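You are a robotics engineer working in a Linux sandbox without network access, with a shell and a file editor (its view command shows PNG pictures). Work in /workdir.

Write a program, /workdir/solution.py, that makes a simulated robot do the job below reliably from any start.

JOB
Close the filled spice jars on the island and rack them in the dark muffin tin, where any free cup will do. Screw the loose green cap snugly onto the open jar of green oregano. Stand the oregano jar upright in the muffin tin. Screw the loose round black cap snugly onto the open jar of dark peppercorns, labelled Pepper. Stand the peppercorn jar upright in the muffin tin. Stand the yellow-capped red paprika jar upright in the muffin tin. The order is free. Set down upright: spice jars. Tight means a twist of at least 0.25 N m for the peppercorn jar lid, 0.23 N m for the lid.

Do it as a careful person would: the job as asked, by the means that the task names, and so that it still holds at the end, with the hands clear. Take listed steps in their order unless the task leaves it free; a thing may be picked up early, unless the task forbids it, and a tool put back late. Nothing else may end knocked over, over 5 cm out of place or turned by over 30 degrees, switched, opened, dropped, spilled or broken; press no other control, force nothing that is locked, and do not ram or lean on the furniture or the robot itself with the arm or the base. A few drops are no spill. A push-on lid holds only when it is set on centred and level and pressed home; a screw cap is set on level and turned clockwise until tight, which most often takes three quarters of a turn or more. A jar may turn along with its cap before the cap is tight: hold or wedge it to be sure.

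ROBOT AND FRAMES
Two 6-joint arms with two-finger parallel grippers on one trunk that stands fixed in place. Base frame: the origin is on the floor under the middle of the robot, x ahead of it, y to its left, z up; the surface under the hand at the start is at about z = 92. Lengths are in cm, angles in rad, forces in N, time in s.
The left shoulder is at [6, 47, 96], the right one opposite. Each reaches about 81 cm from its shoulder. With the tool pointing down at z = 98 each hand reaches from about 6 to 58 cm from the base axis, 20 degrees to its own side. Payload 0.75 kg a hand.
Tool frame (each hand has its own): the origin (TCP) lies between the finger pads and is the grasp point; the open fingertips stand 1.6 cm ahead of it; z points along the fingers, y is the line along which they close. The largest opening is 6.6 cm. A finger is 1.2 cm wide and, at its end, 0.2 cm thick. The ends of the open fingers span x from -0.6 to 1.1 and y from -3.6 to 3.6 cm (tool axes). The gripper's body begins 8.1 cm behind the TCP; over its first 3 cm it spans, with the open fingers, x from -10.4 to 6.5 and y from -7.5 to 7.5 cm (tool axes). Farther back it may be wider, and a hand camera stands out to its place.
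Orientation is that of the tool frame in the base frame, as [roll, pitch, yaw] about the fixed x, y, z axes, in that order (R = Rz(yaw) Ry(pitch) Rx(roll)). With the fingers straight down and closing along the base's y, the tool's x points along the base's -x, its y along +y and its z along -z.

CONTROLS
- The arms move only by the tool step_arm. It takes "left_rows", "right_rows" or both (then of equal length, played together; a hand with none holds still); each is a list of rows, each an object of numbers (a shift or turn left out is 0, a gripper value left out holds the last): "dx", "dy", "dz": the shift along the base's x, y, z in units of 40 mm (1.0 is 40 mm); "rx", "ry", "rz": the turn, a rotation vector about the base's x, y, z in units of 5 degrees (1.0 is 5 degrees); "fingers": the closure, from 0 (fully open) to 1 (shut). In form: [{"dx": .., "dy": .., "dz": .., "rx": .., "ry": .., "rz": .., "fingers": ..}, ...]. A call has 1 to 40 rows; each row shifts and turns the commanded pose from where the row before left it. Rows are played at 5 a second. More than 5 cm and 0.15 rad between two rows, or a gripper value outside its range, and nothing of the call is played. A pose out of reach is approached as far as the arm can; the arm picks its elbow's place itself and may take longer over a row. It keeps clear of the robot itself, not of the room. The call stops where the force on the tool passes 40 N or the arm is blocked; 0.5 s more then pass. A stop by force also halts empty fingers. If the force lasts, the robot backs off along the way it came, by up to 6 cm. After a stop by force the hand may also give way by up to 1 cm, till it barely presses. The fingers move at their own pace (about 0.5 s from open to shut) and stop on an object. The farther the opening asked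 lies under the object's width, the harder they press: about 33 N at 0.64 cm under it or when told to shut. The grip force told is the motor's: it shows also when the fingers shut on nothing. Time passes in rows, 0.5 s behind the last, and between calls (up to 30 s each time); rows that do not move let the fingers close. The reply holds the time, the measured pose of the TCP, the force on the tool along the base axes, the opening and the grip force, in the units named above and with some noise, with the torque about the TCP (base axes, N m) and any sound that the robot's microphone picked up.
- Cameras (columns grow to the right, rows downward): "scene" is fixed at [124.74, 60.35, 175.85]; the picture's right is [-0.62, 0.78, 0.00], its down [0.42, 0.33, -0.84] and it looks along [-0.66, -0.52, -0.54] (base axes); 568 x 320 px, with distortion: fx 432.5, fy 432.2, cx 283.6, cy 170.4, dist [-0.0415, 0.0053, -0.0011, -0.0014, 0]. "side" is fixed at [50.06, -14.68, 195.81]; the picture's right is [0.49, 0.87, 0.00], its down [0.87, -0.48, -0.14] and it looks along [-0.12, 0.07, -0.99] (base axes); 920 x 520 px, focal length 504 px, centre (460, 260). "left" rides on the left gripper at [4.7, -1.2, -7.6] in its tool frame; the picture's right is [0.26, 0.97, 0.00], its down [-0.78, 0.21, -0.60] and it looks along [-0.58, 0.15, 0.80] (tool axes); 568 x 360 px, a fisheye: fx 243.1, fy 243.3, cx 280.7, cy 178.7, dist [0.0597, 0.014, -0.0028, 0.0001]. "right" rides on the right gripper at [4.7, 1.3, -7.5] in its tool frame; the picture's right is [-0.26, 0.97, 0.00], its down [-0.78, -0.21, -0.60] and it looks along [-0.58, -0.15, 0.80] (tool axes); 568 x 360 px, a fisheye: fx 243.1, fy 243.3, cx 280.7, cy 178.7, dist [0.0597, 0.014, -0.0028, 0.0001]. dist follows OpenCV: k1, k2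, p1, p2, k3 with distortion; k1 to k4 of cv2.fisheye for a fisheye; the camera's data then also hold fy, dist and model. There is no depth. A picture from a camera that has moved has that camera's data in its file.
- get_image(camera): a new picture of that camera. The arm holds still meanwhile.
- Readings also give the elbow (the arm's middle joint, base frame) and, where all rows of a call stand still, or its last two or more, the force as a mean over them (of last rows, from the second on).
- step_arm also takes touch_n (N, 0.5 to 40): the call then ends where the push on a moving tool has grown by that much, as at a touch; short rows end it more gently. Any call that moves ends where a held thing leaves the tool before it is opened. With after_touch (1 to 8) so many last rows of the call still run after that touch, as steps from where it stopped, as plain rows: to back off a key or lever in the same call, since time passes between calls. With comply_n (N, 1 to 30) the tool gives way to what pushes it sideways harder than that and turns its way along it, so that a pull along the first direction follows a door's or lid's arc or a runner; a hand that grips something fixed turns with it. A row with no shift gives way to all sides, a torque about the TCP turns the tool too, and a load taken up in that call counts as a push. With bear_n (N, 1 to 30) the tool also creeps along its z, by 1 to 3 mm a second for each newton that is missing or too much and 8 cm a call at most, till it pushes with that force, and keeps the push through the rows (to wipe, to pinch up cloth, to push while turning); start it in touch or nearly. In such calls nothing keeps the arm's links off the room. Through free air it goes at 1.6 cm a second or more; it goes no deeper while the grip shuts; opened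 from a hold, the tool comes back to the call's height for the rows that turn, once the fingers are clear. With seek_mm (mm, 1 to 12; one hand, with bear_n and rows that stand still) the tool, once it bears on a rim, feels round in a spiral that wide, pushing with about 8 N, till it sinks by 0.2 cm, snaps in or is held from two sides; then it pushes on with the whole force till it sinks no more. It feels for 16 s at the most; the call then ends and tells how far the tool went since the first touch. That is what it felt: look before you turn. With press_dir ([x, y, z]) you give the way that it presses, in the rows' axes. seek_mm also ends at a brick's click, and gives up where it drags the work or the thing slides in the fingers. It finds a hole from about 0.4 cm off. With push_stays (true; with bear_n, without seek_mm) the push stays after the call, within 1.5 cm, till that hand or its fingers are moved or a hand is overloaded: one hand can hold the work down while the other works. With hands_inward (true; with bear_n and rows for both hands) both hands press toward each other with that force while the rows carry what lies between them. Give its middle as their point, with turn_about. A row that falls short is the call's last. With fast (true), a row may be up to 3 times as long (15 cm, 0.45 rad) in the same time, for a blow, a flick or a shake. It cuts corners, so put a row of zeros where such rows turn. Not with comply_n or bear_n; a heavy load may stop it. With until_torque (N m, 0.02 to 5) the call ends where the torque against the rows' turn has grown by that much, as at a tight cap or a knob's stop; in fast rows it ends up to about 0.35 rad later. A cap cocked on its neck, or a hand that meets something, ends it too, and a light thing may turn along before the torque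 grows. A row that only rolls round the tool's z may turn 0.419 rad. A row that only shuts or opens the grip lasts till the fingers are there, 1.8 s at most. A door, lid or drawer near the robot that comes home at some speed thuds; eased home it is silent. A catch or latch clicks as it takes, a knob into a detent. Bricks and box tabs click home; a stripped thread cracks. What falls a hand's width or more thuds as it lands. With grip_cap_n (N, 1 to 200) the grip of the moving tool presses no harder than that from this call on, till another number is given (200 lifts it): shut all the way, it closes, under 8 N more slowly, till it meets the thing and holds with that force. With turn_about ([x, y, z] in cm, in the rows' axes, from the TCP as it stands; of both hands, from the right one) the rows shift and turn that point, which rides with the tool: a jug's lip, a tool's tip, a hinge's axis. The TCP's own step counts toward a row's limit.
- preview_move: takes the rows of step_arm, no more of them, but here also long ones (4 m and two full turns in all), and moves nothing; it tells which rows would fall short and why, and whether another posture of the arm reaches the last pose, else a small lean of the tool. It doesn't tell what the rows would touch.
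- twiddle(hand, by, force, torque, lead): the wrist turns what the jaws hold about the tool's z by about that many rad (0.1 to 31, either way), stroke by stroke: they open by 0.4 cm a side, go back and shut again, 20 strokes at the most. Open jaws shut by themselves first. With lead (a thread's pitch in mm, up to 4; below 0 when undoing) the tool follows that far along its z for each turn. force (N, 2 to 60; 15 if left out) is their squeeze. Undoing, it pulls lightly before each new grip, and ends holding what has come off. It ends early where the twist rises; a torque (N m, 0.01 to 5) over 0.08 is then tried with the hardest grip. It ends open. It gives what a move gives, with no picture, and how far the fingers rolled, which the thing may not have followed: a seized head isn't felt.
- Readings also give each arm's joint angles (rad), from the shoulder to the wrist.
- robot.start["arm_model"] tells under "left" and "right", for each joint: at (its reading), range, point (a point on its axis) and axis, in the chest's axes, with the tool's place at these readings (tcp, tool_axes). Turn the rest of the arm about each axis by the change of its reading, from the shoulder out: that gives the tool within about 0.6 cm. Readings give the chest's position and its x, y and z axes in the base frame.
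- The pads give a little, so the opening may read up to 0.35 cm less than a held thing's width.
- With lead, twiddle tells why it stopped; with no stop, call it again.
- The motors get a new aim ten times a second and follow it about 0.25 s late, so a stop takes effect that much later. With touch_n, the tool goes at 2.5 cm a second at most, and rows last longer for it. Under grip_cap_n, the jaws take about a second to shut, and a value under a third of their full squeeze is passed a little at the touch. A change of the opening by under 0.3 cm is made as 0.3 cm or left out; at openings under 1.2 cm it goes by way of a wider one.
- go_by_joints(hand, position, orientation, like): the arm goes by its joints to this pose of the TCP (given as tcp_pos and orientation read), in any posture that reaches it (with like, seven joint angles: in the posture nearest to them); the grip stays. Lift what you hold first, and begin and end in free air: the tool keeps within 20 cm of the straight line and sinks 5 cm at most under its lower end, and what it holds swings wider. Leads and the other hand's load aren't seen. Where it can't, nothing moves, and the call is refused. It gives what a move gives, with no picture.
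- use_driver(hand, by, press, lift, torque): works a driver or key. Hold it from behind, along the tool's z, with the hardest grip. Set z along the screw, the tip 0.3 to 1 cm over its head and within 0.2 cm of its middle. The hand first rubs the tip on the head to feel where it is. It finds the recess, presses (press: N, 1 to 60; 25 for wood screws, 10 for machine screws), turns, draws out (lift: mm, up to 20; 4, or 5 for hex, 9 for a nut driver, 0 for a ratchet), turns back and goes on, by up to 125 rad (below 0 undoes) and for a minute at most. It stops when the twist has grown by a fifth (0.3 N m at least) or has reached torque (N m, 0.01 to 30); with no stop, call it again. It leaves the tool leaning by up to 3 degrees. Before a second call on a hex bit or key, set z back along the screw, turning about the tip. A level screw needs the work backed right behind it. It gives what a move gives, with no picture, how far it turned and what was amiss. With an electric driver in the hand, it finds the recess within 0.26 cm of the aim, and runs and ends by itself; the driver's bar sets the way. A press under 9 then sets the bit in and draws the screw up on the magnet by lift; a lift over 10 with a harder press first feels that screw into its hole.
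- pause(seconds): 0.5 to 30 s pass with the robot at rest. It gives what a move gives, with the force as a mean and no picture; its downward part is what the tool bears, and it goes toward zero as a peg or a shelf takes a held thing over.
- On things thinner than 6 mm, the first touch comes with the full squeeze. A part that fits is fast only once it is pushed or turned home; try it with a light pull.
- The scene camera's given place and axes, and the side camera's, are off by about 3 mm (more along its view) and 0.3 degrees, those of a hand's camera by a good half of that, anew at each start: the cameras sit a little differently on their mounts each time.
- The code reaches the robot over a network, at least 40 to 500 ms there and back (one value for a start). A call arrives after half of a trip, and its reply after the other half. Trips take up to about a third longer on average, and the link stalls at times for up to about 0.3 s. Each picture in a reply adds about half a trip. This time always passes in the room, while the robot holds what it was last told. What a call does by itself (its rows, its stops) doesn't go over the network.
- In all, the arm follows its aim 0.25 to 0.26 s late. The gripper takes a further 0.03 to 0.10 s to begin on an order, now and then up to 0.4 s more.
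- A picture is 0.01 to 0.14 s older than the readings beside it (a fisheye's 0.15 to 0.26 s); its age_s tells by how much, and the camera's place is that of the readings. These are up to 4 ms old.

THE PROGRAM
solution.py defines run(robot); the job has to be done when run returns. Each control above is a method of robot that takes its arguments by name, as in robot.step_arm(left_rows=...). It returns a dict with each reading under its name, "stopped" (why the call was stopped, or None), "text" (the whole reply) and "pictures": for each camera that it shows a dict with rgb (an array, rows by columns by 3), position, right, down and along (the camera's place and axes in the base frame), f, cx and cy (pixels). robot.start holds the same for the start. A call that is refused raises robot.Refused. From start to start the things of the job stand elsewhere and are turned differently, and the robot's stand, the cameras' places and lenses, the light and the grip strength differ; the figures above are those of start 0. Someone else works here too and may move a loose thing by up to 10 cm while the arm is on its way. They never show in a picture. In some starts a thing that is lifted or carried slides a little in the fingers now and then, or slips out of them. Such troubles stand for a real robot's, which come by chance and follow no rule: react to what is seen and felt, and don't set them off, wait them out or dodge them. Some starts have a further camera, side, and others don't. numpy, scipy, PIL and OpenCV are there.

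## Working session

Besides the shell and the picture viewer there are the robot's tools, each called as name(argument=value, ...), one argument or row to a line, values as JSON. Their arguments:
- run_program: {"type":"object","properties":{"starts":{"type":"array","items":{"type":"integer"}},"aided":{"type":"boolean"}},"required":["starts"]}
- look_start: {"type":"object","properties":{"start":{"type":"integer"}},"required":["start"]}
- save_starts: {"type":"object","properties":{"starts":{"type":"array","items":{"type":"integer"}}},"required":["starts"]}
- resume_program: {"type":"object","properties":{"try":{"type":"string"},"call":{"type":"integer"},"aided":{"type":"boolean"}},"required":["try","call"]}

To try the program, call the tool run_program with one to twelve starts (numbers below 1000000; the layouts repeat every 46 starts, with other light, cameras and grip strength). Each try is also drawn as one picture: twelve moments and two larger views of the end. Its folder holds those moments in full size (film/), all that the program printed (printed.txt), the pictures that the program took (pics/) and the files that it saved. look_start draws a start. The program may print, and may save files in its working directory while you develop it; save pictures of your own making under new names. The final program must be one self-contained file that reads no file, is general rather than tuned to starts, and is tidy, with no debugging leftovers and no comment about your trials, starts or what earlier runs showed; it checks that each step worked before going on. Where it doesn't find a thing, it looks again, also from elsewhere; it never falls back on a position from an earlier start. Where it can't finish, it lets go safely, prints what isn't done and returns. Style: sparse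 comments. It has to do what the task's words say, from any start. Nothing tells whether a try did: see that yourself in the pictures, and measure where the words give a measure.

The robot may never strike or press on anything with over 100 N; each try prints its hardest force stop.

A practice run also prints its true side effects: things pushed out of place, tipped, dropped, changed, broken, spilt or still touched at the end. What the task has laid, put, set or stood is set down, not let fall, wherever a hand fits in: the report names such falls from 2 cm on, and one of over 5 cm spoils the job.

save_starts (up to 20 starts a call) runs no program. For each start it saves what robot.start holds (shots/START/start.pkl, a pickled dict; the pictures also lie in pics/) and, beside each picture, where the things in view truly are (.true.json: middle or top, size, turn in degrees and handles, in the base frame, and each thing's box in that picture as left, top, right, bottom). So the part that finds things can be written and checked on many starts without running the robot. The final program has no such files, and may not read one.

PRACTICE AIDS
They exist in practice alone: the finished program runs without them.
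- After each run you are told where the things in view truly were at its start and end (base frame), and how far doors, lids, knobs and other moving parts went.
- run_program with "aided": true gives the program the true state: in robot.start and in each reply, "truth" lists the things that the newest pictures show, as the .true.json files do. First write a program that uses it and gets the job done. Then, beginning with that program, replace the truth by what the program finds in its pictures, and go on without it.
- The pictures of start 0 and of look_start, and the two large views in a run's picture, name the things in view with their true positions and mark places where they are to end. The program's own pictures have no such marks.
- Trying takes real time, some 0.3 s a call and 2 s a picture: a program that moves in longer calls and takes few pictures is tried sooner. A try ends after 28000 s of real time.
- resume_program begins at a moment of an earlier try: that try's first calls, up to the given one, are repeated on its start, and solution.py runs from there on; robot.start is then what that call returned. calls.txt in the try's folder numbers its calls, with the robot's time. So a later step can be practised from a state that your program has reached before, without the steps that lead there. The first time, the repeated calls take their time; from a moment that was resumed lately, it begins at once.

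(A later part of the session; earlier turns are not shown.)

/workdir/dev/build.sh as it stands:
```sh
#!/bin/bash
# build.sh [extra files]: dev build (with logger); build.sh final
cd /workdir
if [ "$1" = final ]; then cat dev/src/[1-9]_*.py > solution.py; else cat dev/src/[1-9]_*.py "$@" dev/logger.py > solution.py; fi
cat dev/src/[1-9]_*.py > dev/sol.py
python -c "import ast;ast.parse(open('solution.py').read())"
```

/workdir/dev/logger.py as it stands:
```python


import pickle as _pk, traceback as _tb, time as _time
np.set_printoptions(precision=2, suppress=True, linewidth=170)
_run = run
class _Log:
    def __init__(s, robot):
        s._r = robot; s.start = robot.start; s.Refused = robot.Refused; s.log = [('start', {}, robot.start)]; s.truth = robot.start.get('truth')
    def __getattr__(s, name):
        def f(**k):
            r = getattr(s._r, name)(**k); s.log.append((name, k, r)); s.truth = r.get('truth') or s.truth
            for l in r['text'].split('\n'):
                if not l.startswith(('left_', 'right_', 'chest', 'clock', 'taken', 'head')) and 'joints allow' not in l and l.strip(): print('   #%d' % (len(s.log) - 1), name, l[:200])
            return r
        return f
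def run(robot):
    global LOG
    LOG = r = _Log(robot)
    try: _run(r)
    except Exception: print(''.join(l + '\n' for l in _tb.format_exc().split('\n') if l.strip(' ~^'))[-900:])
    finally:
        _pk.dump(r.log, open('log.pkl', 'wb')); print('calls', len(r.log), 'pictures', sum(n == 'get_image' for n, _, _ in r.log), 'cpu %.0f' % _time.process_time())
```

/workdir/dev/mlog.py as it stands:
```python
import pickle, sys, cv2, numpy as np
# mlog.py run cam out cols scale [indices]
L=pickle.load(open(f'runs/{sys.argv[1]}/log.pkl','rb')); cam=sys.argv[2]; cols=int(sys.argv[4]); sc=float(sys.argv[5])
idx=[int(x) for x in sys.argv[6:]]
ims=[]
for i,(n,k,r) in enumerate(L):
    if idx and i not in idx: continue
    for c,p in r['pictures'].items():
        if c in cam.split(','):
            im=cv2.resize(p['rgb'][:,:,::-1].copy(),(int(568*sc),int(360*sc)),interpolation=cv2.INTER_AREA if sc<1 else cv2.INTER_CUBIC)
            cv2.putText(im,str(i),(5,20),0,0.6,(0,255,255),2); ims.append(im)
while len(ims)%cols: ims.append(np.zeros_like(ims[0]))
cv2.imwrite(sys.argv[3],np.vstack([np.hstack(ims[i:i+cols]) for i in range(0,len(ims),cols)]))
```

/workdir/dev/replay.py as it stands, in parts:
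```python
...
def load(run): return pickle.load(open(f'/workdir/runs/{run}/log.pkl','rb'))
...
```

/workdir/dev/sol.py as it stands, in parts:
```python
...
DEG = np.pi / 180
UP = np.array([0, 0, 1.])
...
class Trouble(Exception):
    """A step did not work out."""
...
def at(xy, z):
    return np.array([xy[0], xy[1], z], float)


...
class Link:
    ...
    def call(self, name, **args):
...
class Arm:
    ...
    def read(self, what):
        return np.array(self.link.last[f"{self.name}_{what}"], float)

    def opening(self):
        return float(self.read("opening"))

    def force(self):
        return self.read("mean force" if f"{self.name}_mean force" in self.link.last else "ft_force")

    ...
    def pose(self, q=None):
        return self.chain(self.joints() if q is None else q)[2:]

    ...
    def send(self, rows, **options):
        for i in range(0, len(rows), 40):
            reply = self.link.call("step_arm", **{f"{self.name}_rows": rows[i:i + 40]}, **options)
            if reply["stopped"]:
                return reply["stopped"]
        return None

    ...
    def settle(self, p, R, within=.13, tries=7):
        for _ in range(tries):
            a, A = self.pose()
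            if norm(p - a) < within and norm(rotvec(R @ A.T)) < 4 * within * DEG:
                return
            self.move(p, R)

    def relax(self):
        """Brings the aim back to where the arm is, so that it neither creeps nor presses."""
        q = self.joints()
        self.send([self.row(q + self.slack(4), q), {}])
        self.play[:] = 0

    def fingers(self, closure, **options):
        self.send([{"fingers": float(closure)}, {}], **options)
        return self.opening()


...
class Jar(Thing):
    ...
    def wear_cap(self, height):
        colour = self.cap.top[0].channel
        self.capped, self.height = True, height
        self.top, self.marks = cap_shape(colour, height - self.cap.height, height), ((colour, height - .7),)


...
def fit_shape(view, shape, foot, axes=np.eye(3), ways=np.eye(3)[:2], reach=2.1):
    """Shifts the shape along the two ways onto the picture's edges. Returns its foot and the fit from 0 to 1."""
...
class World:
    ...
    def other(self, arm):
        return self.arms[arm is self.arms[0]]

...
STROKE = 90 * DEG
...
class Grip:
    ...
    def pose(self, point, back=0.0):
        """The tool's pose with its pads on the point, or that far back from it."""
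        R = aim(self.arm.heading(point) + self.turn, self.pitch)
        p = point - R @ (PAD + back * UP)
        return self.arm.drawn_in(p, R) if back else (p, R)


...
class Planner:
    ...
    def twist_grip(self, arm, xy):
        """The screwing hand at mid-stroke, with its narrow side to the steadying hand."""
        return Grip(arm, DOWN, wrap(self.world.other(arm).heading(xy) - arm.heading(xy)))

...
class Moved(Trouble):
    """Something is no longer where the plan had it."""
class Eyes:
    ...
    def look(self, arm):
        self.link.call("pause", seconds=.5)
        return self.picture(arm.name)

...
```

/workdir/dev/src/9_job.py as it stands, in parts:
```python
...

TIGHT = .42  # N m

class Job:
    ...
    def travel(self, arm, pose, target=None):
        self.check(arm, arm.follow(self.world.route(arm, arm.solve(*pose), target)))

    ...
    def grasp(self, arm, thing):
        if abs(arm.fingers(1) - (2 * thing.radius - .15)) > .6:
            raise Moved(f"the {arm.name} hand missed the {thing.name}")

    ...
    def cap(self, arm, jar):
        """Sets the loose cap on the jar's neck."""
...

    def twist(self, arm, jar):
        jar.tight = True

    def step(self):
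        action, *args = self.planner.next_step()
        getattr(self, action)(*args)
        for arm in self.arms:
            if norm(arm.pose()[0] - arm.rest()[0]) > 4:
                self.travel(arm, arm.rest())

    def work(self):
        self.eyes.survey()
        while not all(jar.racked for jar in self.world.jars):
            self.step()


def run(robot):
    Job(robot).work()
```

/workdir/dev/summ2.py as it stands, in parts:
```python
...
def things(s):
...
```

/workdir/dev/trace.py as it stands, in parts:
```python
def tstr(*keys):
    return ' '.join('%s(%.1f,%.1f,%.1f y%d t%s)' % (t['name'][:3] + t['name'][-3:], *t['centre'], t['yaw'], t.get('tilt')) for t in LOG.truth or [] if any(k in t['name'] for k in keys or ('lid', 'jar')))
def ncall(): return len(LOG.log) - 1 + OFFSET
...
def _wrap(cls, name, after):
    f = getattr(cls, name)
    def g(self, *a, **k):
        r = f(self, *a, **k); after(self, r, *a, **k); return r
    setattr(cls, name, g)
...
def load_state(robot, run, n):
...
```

```bash
cd /workdir
python - <<'EOF'
p='/workdir/dev/src/9_job.py'; s=open(p).read()
s=s.replace("TIGHT = .42  # N m","SNUG = .52  # N m as the wrist reads it, with about 0.1 of its own friction")
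a=s.index("    def twist("); b=s.index("    def step(")
s=s[:a]+'''    def twist(self, arm, jar):
        """Turns the cap clockwise, stroke by stroke, till the wrist feels it snug."""
        holder, grip = self.world.other(arm), self.planner.twist_grip(arm, jar.xy)
        self.travel(arm, grip.pose(jar.foot() + jar.height * UP, 6), jar)
        foot, fit = fit_shape(self.eyes.look(arm), jar.top, jar.foot(), reach=1.2)
        if fit < .25:
            raise Moved(f"the {jar.cap.name} is not on the {jar.name}")
        offset = foot[:2] - holder.pose()[0][:2]
        R = replace(grip, turn=grip.turn + STROKE / 2).pose(foot)[1]
        arm.settle(foot + (jar.height + 2.5) * UP, R, within=.25)
        for stroke in range(10):
            top = max(jar.closed_height, jar.height - .1 * stroke)
            arm.settle(at(holder.pose()[0][:2] + offset, jar.base + top + .2) - .1 * R[:, 0], R)
            self.grasp(arm, jar.cap)
            if arm.send([{"rz": -1}] * round(STROKE / DEG / 5), bear_n=3, until_torque=.3) and self.snug(arm):
                jar.tight, jar.xy = True, holder.pose()[0][:2] + offset
                return jar.wear_cap(jar.closed_height)
            arm.relax()
            arm.fingers(.1)
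        raise Trouble(f"the {jar.cap.name} does not come tight")

    def snug(self, arm):
        twists = []
        for _ in range(12):
            arm.send([{"rz": -.4}, {}])
            twists.append(arm.read("moment")[2])
            if len(twists) > 1 and min(twists[-2:]) > SNUG - .06 and np.mean(twists[-2:]) > SNUG:
                return True
        return False

'''+s[b:]
open(p,'w').write(s)
EOF
cat > dev/x_b.py <<'EOF'
_wrap(Eyes, 'locate', lambda s, r, v, t: print('  loc#%d' % ncall(), t.name[:3], t.xy, '%.2f' % r))
_wrap(Job, 'grasp', lambda s, r, a, t: print('  grasp', a.opening(), a.pose()[0]))
_wrap(Job, 'lower', lambda s, r, a, p, R: print('  lower', a.pose()[0] - p, a.force()))
_wrap(Eyes, 'measure_cap', lambda s, r, v, l: print('  cap', l.foot, '%.2f' % r))
def _sn(s, r, a):
    L = LOG.log; i = max(k for k in range(len(L)) if 'until_torque' in L[k][1])
    print('  snug', r, ['%.0f:%.2f/%.2f' % (x[2][a.name + '_joint angles'][6] / DEG, x[2][a.name + '_moment'][2], x[2][s.world.other(a).name + '_moment'][2]) for x in L[i - 1:]]); s.link.call('get_image', camera='scene'); print(tstr())
_wrap(Job, 'snug', _sn)
def run(robot):
    job = load_state(robot, '015_start0', 98)
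    while not all(jar.racked for jar in job.world.jars): job.step()
EOF
dev/build.sh dev/trace.py dev/x_b.py
```

```text
(no output)
```

resume_program(
  try="015_start0",
  call=98,
  aided=true,
)

```text
start 0: the program ran to its end; ended at 504 s after 193 calls; force stops 0; side effects: peppercorn jar is still touched; peppercorn jar/cap does not stay where it was left; peppercorn jar does not stay where it was left; picture: runs/018_start0/film.png
truly, at the start (base frame, cm): spice jar middle [40.9, 16.2, 97.0], turned 44.0 degrees; muffin tin middle [63.3, 3.1, 93.6], turned -97.0 degrees; peppercorn jar middle [38.6, -15.5, 98.1], turned 143.0 degrees; spice jar middle [37.6, -23.7, 97.0], turned 14.0 degrees; lid middle [37.6, -23.7, 101.4], turned 14.0 degrees; lid middle [35.0, 5.0, 92.9], turned -90.0 degrees; peppercorn jar lid middle [35.0, -9.0, 93.1], turned -90.0 degrees; left island drawer middle [46.4, 21.0, 77.6], slid to 0.0 (shut 0.0, open 37.0)
truly, at the end (base frame, cm): spice jar middle [54.6, 0.2, 97.4], turned 37.0 degrees; muffin tin middle [63.3, 3.1, 93.6], turned -97.0 degrees; peppercorn jar middle [64.5, 15.6, 105.2], turned 172.0 degrees; spice jar middle [53.5, -7.9, 97.4], turned -3.0 degrees; peppercorn jar lid middle [64.4, 15.7, 110.6], turned 0.0 degrees; lid middle [54.6, 0.2, 101.9], turned 111.0 degrees; lid middle [53.5, -7.9, 101.8], turned -3.0 degrees; jar cap middle [87.5, 30.9, 103.2], turned -63.0 degrees; lavender jar middle [87.5, 30.9, 97.6], turned -63.0 degrees; lavender sprig middle [76.7, 37.5, 92.4], turned 10.0 degrees; large mug middle [77.4, 46.0, 98.2], turned 126.0 degrees; butter lump middle [96.4, 12.6, 93.8]; glass dish middle [96.5, 12.4, 93.5], turned -104.0 degrees; grill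 dial middle [60.7, -51.3, 97.3], turned to 0.0 degrees (shut 0.0, open 230.0); small bowl middle [91.6, -10.8, 95.7], turned -90.0 degrees; lavender sprig middle [97.7, 31.2, 92.4], turned 4.0 degrees
truly, parts that move: left island drawer slides from 0 (shut) to 370 (open) mm: 0 at the start, 0 to 0 on the way, 0 at the end; grill dial turns from 0 (shut) to 230 (open) degrees: 0 at the start, 0 to 0 on the way, 0 at the end
40.95  16.41 102.77]
  grasp 3.73 [ 40.95  16.35 102.56]
   #40 step_arm stopped in row 18 (left hand): the torque grew by the amount asked; the commanded pose is now the measured one
  snug True ['147:-0.02/-0.02', '61:-0.36/0.20', '61:0.13/-0.06', '60:0.47/-0.37', '58:0.45/-0.42', '56:0.51/-0.41', '54:0.51/-0.42', '52:0.55/-0.44']
spijar(40.6,16.1,97.1 y40 t1) pepjar(38.6,-15.5,98.1 y143 t0) spijar(53.5,-7.9,97.4 y-3 t0) lidlid(40.7,16.1,101.5 y114 t1) peplid(35.0,-9.0,93.1 y-90 t0) lidlid(53.5,-7.9,101.8 y-3 t0)
#154 287s carry ('oregano jar', 'left', 36, 0, array([54.39,  0.46]), 5)
  loc#157 ore [40.61 16.2 ] 0.24
  loc#160 ore [40.58 16.16] 0.05
  grasp 4.12 [40.6  16.26 98.29]
  lower [ 0.2  -0.1  -0.02] [ 9.6 -9.4  8.8]
#187 334s cap ('right', 'peppercorn jar')
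  loc#190 bla [34.92 -8.83] 0.25
  loc#193 bla [34.92 -8.8 ] 0.03
  grasp 3.76 [35.08 -8.77 94.39]
  cap [0.16 0.01 2.39] 0.61
  lower [-0.08 -0.1  -1.62] [11.1 10.3 21.9]
seat 0.4054663189376329 1.61993275684911
#223 382s tighten ('right', 'peppercorn jar')
  loc#226 pep [ 38.8  -15.71] 0.50
  loc#229 pep [ 38.49 -15.9 ] 0.37
  grasp 4.16 [ 38.69 -15.94 100.54]
  grasp 3.7 [ 38.51 -15.54 105.11]
  grasp 3.76 [ 38.41 -15.48 104.93]
  grasp 3.7 [ 38.67 -15.36 104.93]
   #161 step_arm stopped in row 18 (right hand): the torque grew by the amount asked; the commanded pose is now the measured one
  snug True ['61:-0.05/0.05', '147:-0.24/0.25', '148:0.20/-0.13', '149:0.48/-0.42', '151:0.54/-0.42', '152:0.58/-0.44']
spijar(54.6,0.2,97.4 y37 t0) pepjar(38.7,-15.3,98.2 y138 t1) spijar(53.5,-7.9,97.4 y-3 t0) peplid(38.7,-15.3,103.6 y-34 t1) lidlid(53.5,-7.9,101.8 y-3 t0) lidlid(54.6,0.2,101.9 y111 t0)
#272 472s carry ('peppercorn jar', 'left', 26, 0, array([64.71, 15.28]), 10)
  loc#275 pep [ 38.91 -15.6 ] 0.37
  loc#278 pep [ 39.02 -15.53] 0.13
  grasp 4.12 [ 39.11 -15.66 100.14]
Traceback (most recent call last):
  File "solution.py", line 1481, in run
    try: _run(r)
  File "solution.py", line 1462, in run
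    while not all(jar.racked for jar in job.world.jars): job.step()
  File "solution.py", line 1450, in _jstep
    def _jstep(self): save_state(self); _ostep(self)
  File "solution.py", line 1398, in step
    getattr(self, action)(*args)
  File "solution.py", line 1328, in carry
    self.place(plan.give, plan.xy, plan.cup)
  File "solution.py", line 1314, in place
    raise Moved("the muffin tin is not where it was")
solmod.Moved: the muffin tin is not where it was

calls 194 pictures 17 cpu 4
```

```bash
cd /workdir; python - <<'EOF'
import pickle,os
L=pickle.load(open('/workdir/runs/018_start0/log.pkl','rb'))
idx=[i for i,(n,k,r) in enumerate(L) if r['pictures'] and i>60 and n=='get_image' and k['camera']!='scene']; print(idx)
os.system('rm /tmp/m1.png; cd /workdir; python dev/mlog.py 018_start0 left,right /tmp/m1.png 4 .7 '+' '.join(map(str,idx)))
EOF
```

```text
[62, 76, 92, 95, 105, 128, 131, 140, 177, 180, 193]
```

View /tmp/m1.png

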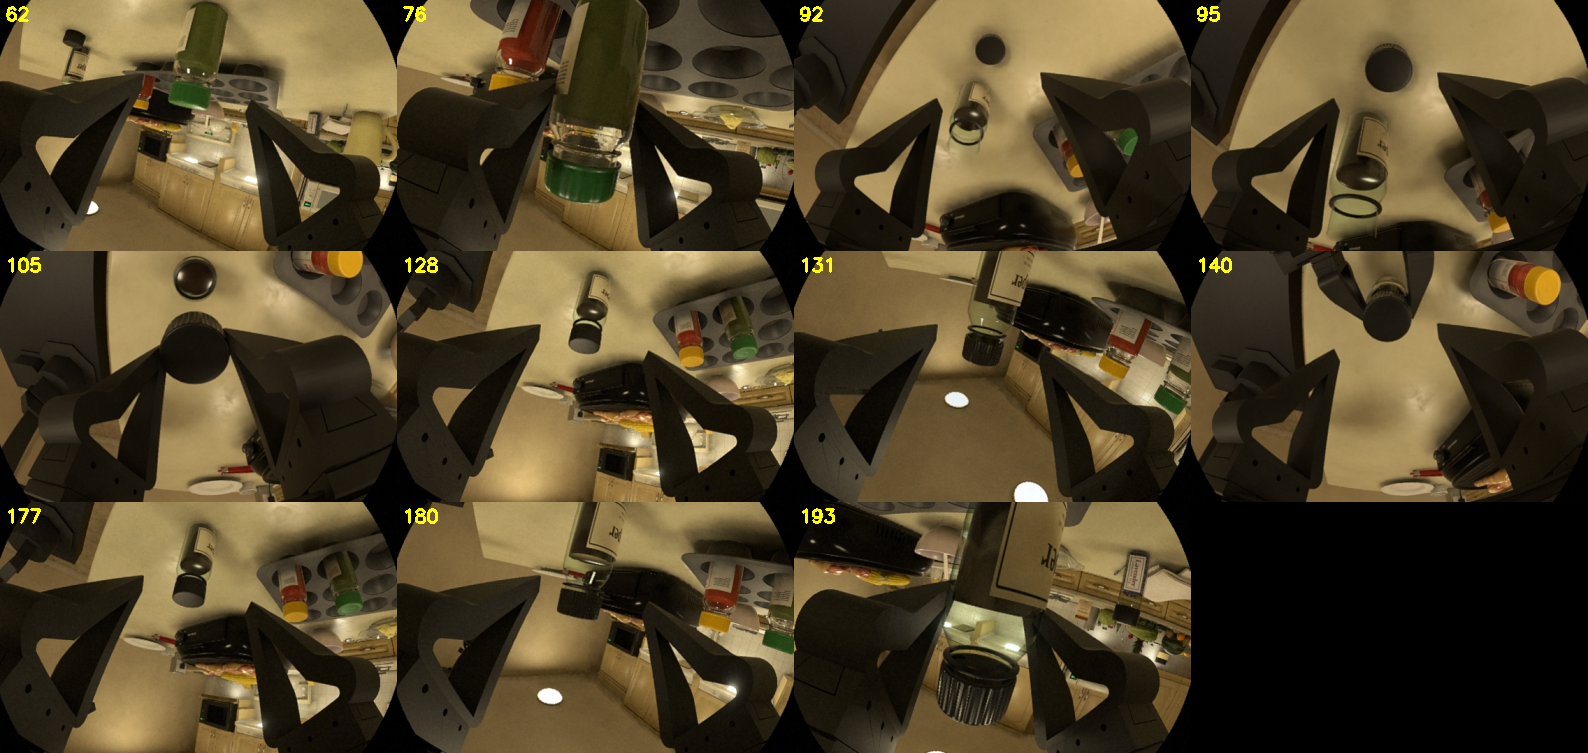

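```bash
cd /workdir; python - <<'EOF'
import pickle,os
L=pickle.load(open('/workdir/runs/018_start0/log.pkl','rb'))
for i in range(62,90):
    n,k,r=L[i]; t=[t for t in r.get('truth',[]) if t['name']=='spice jar' and t['centre'][1]>-3]
    print(i,n,r.get('left_tcp_pos'),r.get('left_opening'),r.get('left_gripper_force'),t and (t[0]['centre'],t[0]['tilt']))
EOF
cat dev/summ2.py | head -30; python - <<'EOF'
import sys; sys.path.insert(0,'/workdir/dev'); import os; os.chdir('/workdir')
from summ2 import things
import numpy as np
for s in range(46):
    o=things(s)
    try: print(s,' '.join('%s%d,%d'%(k[0:2],*o[k]['centre'][:2]) for k in ('tin','pap','ore','pep','grn','blk')),int(o['tin']['yaw'])%180,end=' | ' if s%2==0 else '\n')
    except KeyError: print(s,'?',end=' | ' if s%2==0 else '\n')
EOF
```

```text
62 get_image None None None ([40.6, 15.9, 97.0], 0)
63 step_arm [38.4, 18.67, 100.71] 6.6 0.0 ([40.6, 15.9, 97.0], 0)
64 step_arm [38.48, 18.5, 101.1] 6.6 0.1 ([40.6, 15.9, 97.0], 0)
65 step_arm [41.0, 16.47, 98.3] 6.6 0.1 ([40.6, 15.9, 97.0], 0)
66 step_arm [40.98, 16.2, 98.66] 6.6 0.0 ([40.6, 15.9, 97.0], 0)
67 step_arm [41.02, 16.32, 98.4] 6.6 0.0 ([40.6, 15.9, 97.0], 0)
68 step_arm [41.02, 16.58, 98.32] 6.6 0.2 ([40.6, 15.9, 97.0], 0)
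69 step_arm [41.08, 16.29, 98.66] 6.6 0.1 ([40.6, 15.9, 97.0], 0)
70 step_arm [41.05, 16.25, 98.69] 6.6 0.0 ([40.6, 15.9, 97.0], 0)
71 step_arm [40.94, 16.42, 98.41] 6.6 0.1 ([40.6, 15.9, 97.0], 0)
72 step_arm [40.87, 16.48, 98.4] 4.12 33.1 ([40.7, 16.1, 97.0], 1)
73 step_arm [40.78, 16.67, 100.92] 4.12 33.5 ([40.6, 16.3, 99.5], 1)
74 step_arm [54.42, 0.31, 102.96] 4.12 32.8 ([54.2, -0.1, 101.5], 1)
75 pause [54.42, 0.32, 102.87] 4.12 33.6 ([54.2, -0.1, 101.4], 1)
76 get_image None None None ([54.2, -0.1, 101.4], 1)
77 step_arm [54.74, 0.64, 103.46] 4.12 33.6 ([54.5, 0.3, 102.0], 1)
78 step_arm [54.78, 0.68, 103.23] 4.12 33.1 ([54.6, 0.3, 101.8], 1)
79 step_arm [54.58, 0.63, 103.38] 4.12 33.0 ([54.4, 0.3, 101.9], 1)
80 step_arm [54.63, 0.7, 103.46] 4.12 32.6 ([54.4, 0.3, 102.0], 1)
81 step_arm [54.56, 0.55, 103.71] 4.12 33.4 ([54.4, 0.2, 102.2], 1)
82 step_arm [54.33, 0.77, 100.25] 4.12 33.0 ([54.1, 0.4, 98.8], 1)
83 step_arm [54.65, 0.81, 99.3] 4.12 32.4 ([54.4, 0.4, 97.8], 1)
84 step_arm [54.91, 0.68, 98.85] 4.12 32.6 ([54.7, 0.3, 97.4], 1)
85 step_arm [54.92, 0.62, 98.83] 4.12 33.3 ([54.7, 0.2, 97.4], 0)
86 step_arm [54.9, 0.64, 98.84] 4.12 33.4 ([54.7, 0.2, 97.4], 0)
87 step_arm [54.79, 0.71, 98.6] 6.6 0.1 ([54.6, 0.2, 97.4], 0)
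88 step_arm [49.96, 5.24, 103.67] 6.6 0.0 ([54.6, 0.2, 97.4], 0)
89 step_arm [29.03, 57.41, 117.31] 6.6 0.0 ([54.6, 0.2, 97.4], 0)
import pickle, json, glob, sys, os
import numpy as np
def things(s):
    th={}
    for f in glob.glob(f'shots/{s}/pics/*.true.json'):
        for t in json.load(open(f))['things']:
            th[(t['name'],tuple(t['centre']))]=t
    o={}
    jars=[t for t in th.values() if t['name']=='spice jar']
    jars.sort(key=lambda t:t['centre'][1])
    for t in th.values():
        n=t['name']
        if n=='muffin tin': o['tin']=t
        elif n=='peppercorn jar': o['pep']=t
        elif n=='peppercorn jar lid': o['blk']=t
        elif n=='lid': o['grn' if t['centre'][2]<96 else 'yel']=t
        elif n!='spice jar' and 'size' in t: o[n]=t
    if len(jars)==2: o['pap'],o['ore']=jars
    return o
if __name__=='__main__':
  for s in sorted(int(x) for x in os.listdir('shots')):
    d=pickle.load(open(f'shots/{s}/start.pkl','rb'))
    o=things(s)
    f=lambda k:'%s %4.0f %4.0f'%(k,*o[k]['centre'][:2]) if k in o else k+'    -    -'
    print('%2d'%s, *[f(k) for k in ['ore','grn','pep','blk','pap','tin']], '%4.0f'%o['tin']['yaw'],'L',np.round(d['left_tcp_pos']).astype(int),'R',np.round(d['right_tcp_pos']).astype(int),'side',np.round(d['pictures']['side']['position']).astype(int), set(o)-{'ore','grn','pep','blk','pap','tin','yel'} or '', o['tin']['foot_top_z'][0])
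0 ti63,3 pa37,-23 or40,16 pe38,-15 gr35,5 bl35,-9 83 | 1 ?
2 ti71,14 pa37,-12 or39,25 pe48,9 gr40,17 bl40,3 83 | 3 ti65,10 pa34,-20 or35,4 pe43,4 gr35,11 bl35,-2 73
4 ? | 5 ti64,10 pa30,-4 or39,26 pe40,-2 gr35,18 bl35,4 100
6 ti62,-4 pa40,-29 or36,11 pe39,-5 gr35,2 bl35,-12 90 | 7 ti71,16 pa33,-9 or46,17 pe51,10 gr40,17 bl40,3 84
8 ? | 9 ti62,-5 pa36,-26 or42,11 pe44,-6 gr35,0 bl35,-13 90
10 ti67,-5 pa54,-32 or47,3 pe37,-20 gr40,0 bl40,-13 90 | 11 ti62,1 pa45,-26 or44,19 pe42,2 gr35,10 bl35,-3 90
12 ti62,5 pa48,-25 or36,17 pe44,3 gr35,11 bl35,-2 90 | 13 ti61,12 pa32,-13 or29,17 pe32,3 gr28,11 bl28,-3 85
14 ti67,21 pa39,-13 or44,24 pe33,-1 gr35,21 bl35,7 95 | 15 ti66,16 pa44,-14 or40,10 pe46,-5 gr35,17 bl35,3 90
16 ti62,-2 pa44,-24 or39,14 pe36,-20 gr35,3 bl35,-10 90 | 17 ti69,16 pa46,-16 or48,31 pe38,13 gr39,21 bl39,7 90
18 ti65,39 pa45,13 or36,50 pe38,34 gr35,41 bl35,27 179 | 19 ti63,-6 pa30,-19 or36,14 pe37,0 gr28,11 bl28,-3 175
20 ti70,-13 pa40,-34 or47,8 pe48,-14 gr40,-3 bl40,-17 77 | 21 ti64,42 pa34,20 or41,60 pe39,31 gr35,54 bl35,40 176
22 ti67,15 pa43,-15 or41,18 pe47,-1 gr40,11 bl40,-3 93 | 23 ti68,14 pa36,-22 or43,17 pe45,7 gr35,14 bl35,0 83
24 ti64,-10 pa37,-38 or38,3 pe43,-7 gr35,-2 bl35,-16 87 | 25 ti59,3 pa38,-20 or36,-3 pe27,-11 gr27,11 bl27,-3 77
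26 ti67,13 pa33,-5 or39,24 pe41,-1 gr35,14 bl35,0 84 | 27 ti67,12 pa37,-11 or42,30 pe40,-2 gr40,18 bl40,4 90
28 ti62,33 pa33,8 or37,46 pe44,28 gr35,39 bl35,25 90 | 29 ti64,10 pa35,-16 or42,28 pe33,10 gr35,17 bl35,3 78
30 ti64,8 pa30,-18 or38,17 pe41,-4 gr35,6 bl35,-7 77 | 31 ti74,20 pa44,-6 or44,34 pe55,7 gr47,26 bl47,12 90
32 ? | 33 ti68,14 pa36,-11 or43,29 pe46,-4 gr40,17 bl40,3 81
34 ti71,17 pa56,-9 or51,26 pe48,5 gr40,22 bl40,8 100 | 35 ti62,37 pa42,12 or43,52 pe30,22 gr35,43 bl35,29 90
36 ? | 37 ti62,0 pa45,-25 or37,19 pe35,4 gr32,11 bl32,-3 17
38 ti65,10 pa44,-10 or39,31 pe43,7 gr35,20 bl35,6 98 | 39 ti68,-15 pa44,-56 or48,-19 pe50,-43 gr35,-18 bl35,-32 86
40 ti66,9 pa49,-21 or35,24 pe34,-7 gr35,16 bl35,2 79 | 41 ti71,17 pa42,-13 or42,26 pe39,-2 gr40,19 bl40,5 98
42 ti68,12 pa43,-14 or30,13 pe42,11 gr32,21 bl32,7 92 | 43 ti70,10 pa44,-19 or44,11 pe48,-6 gr40,17 bl40,3 93
44 ti67,9 pa55,-18 or43,27 pe49,8 gr40,15 bl40,1 90 | 45 ?
```

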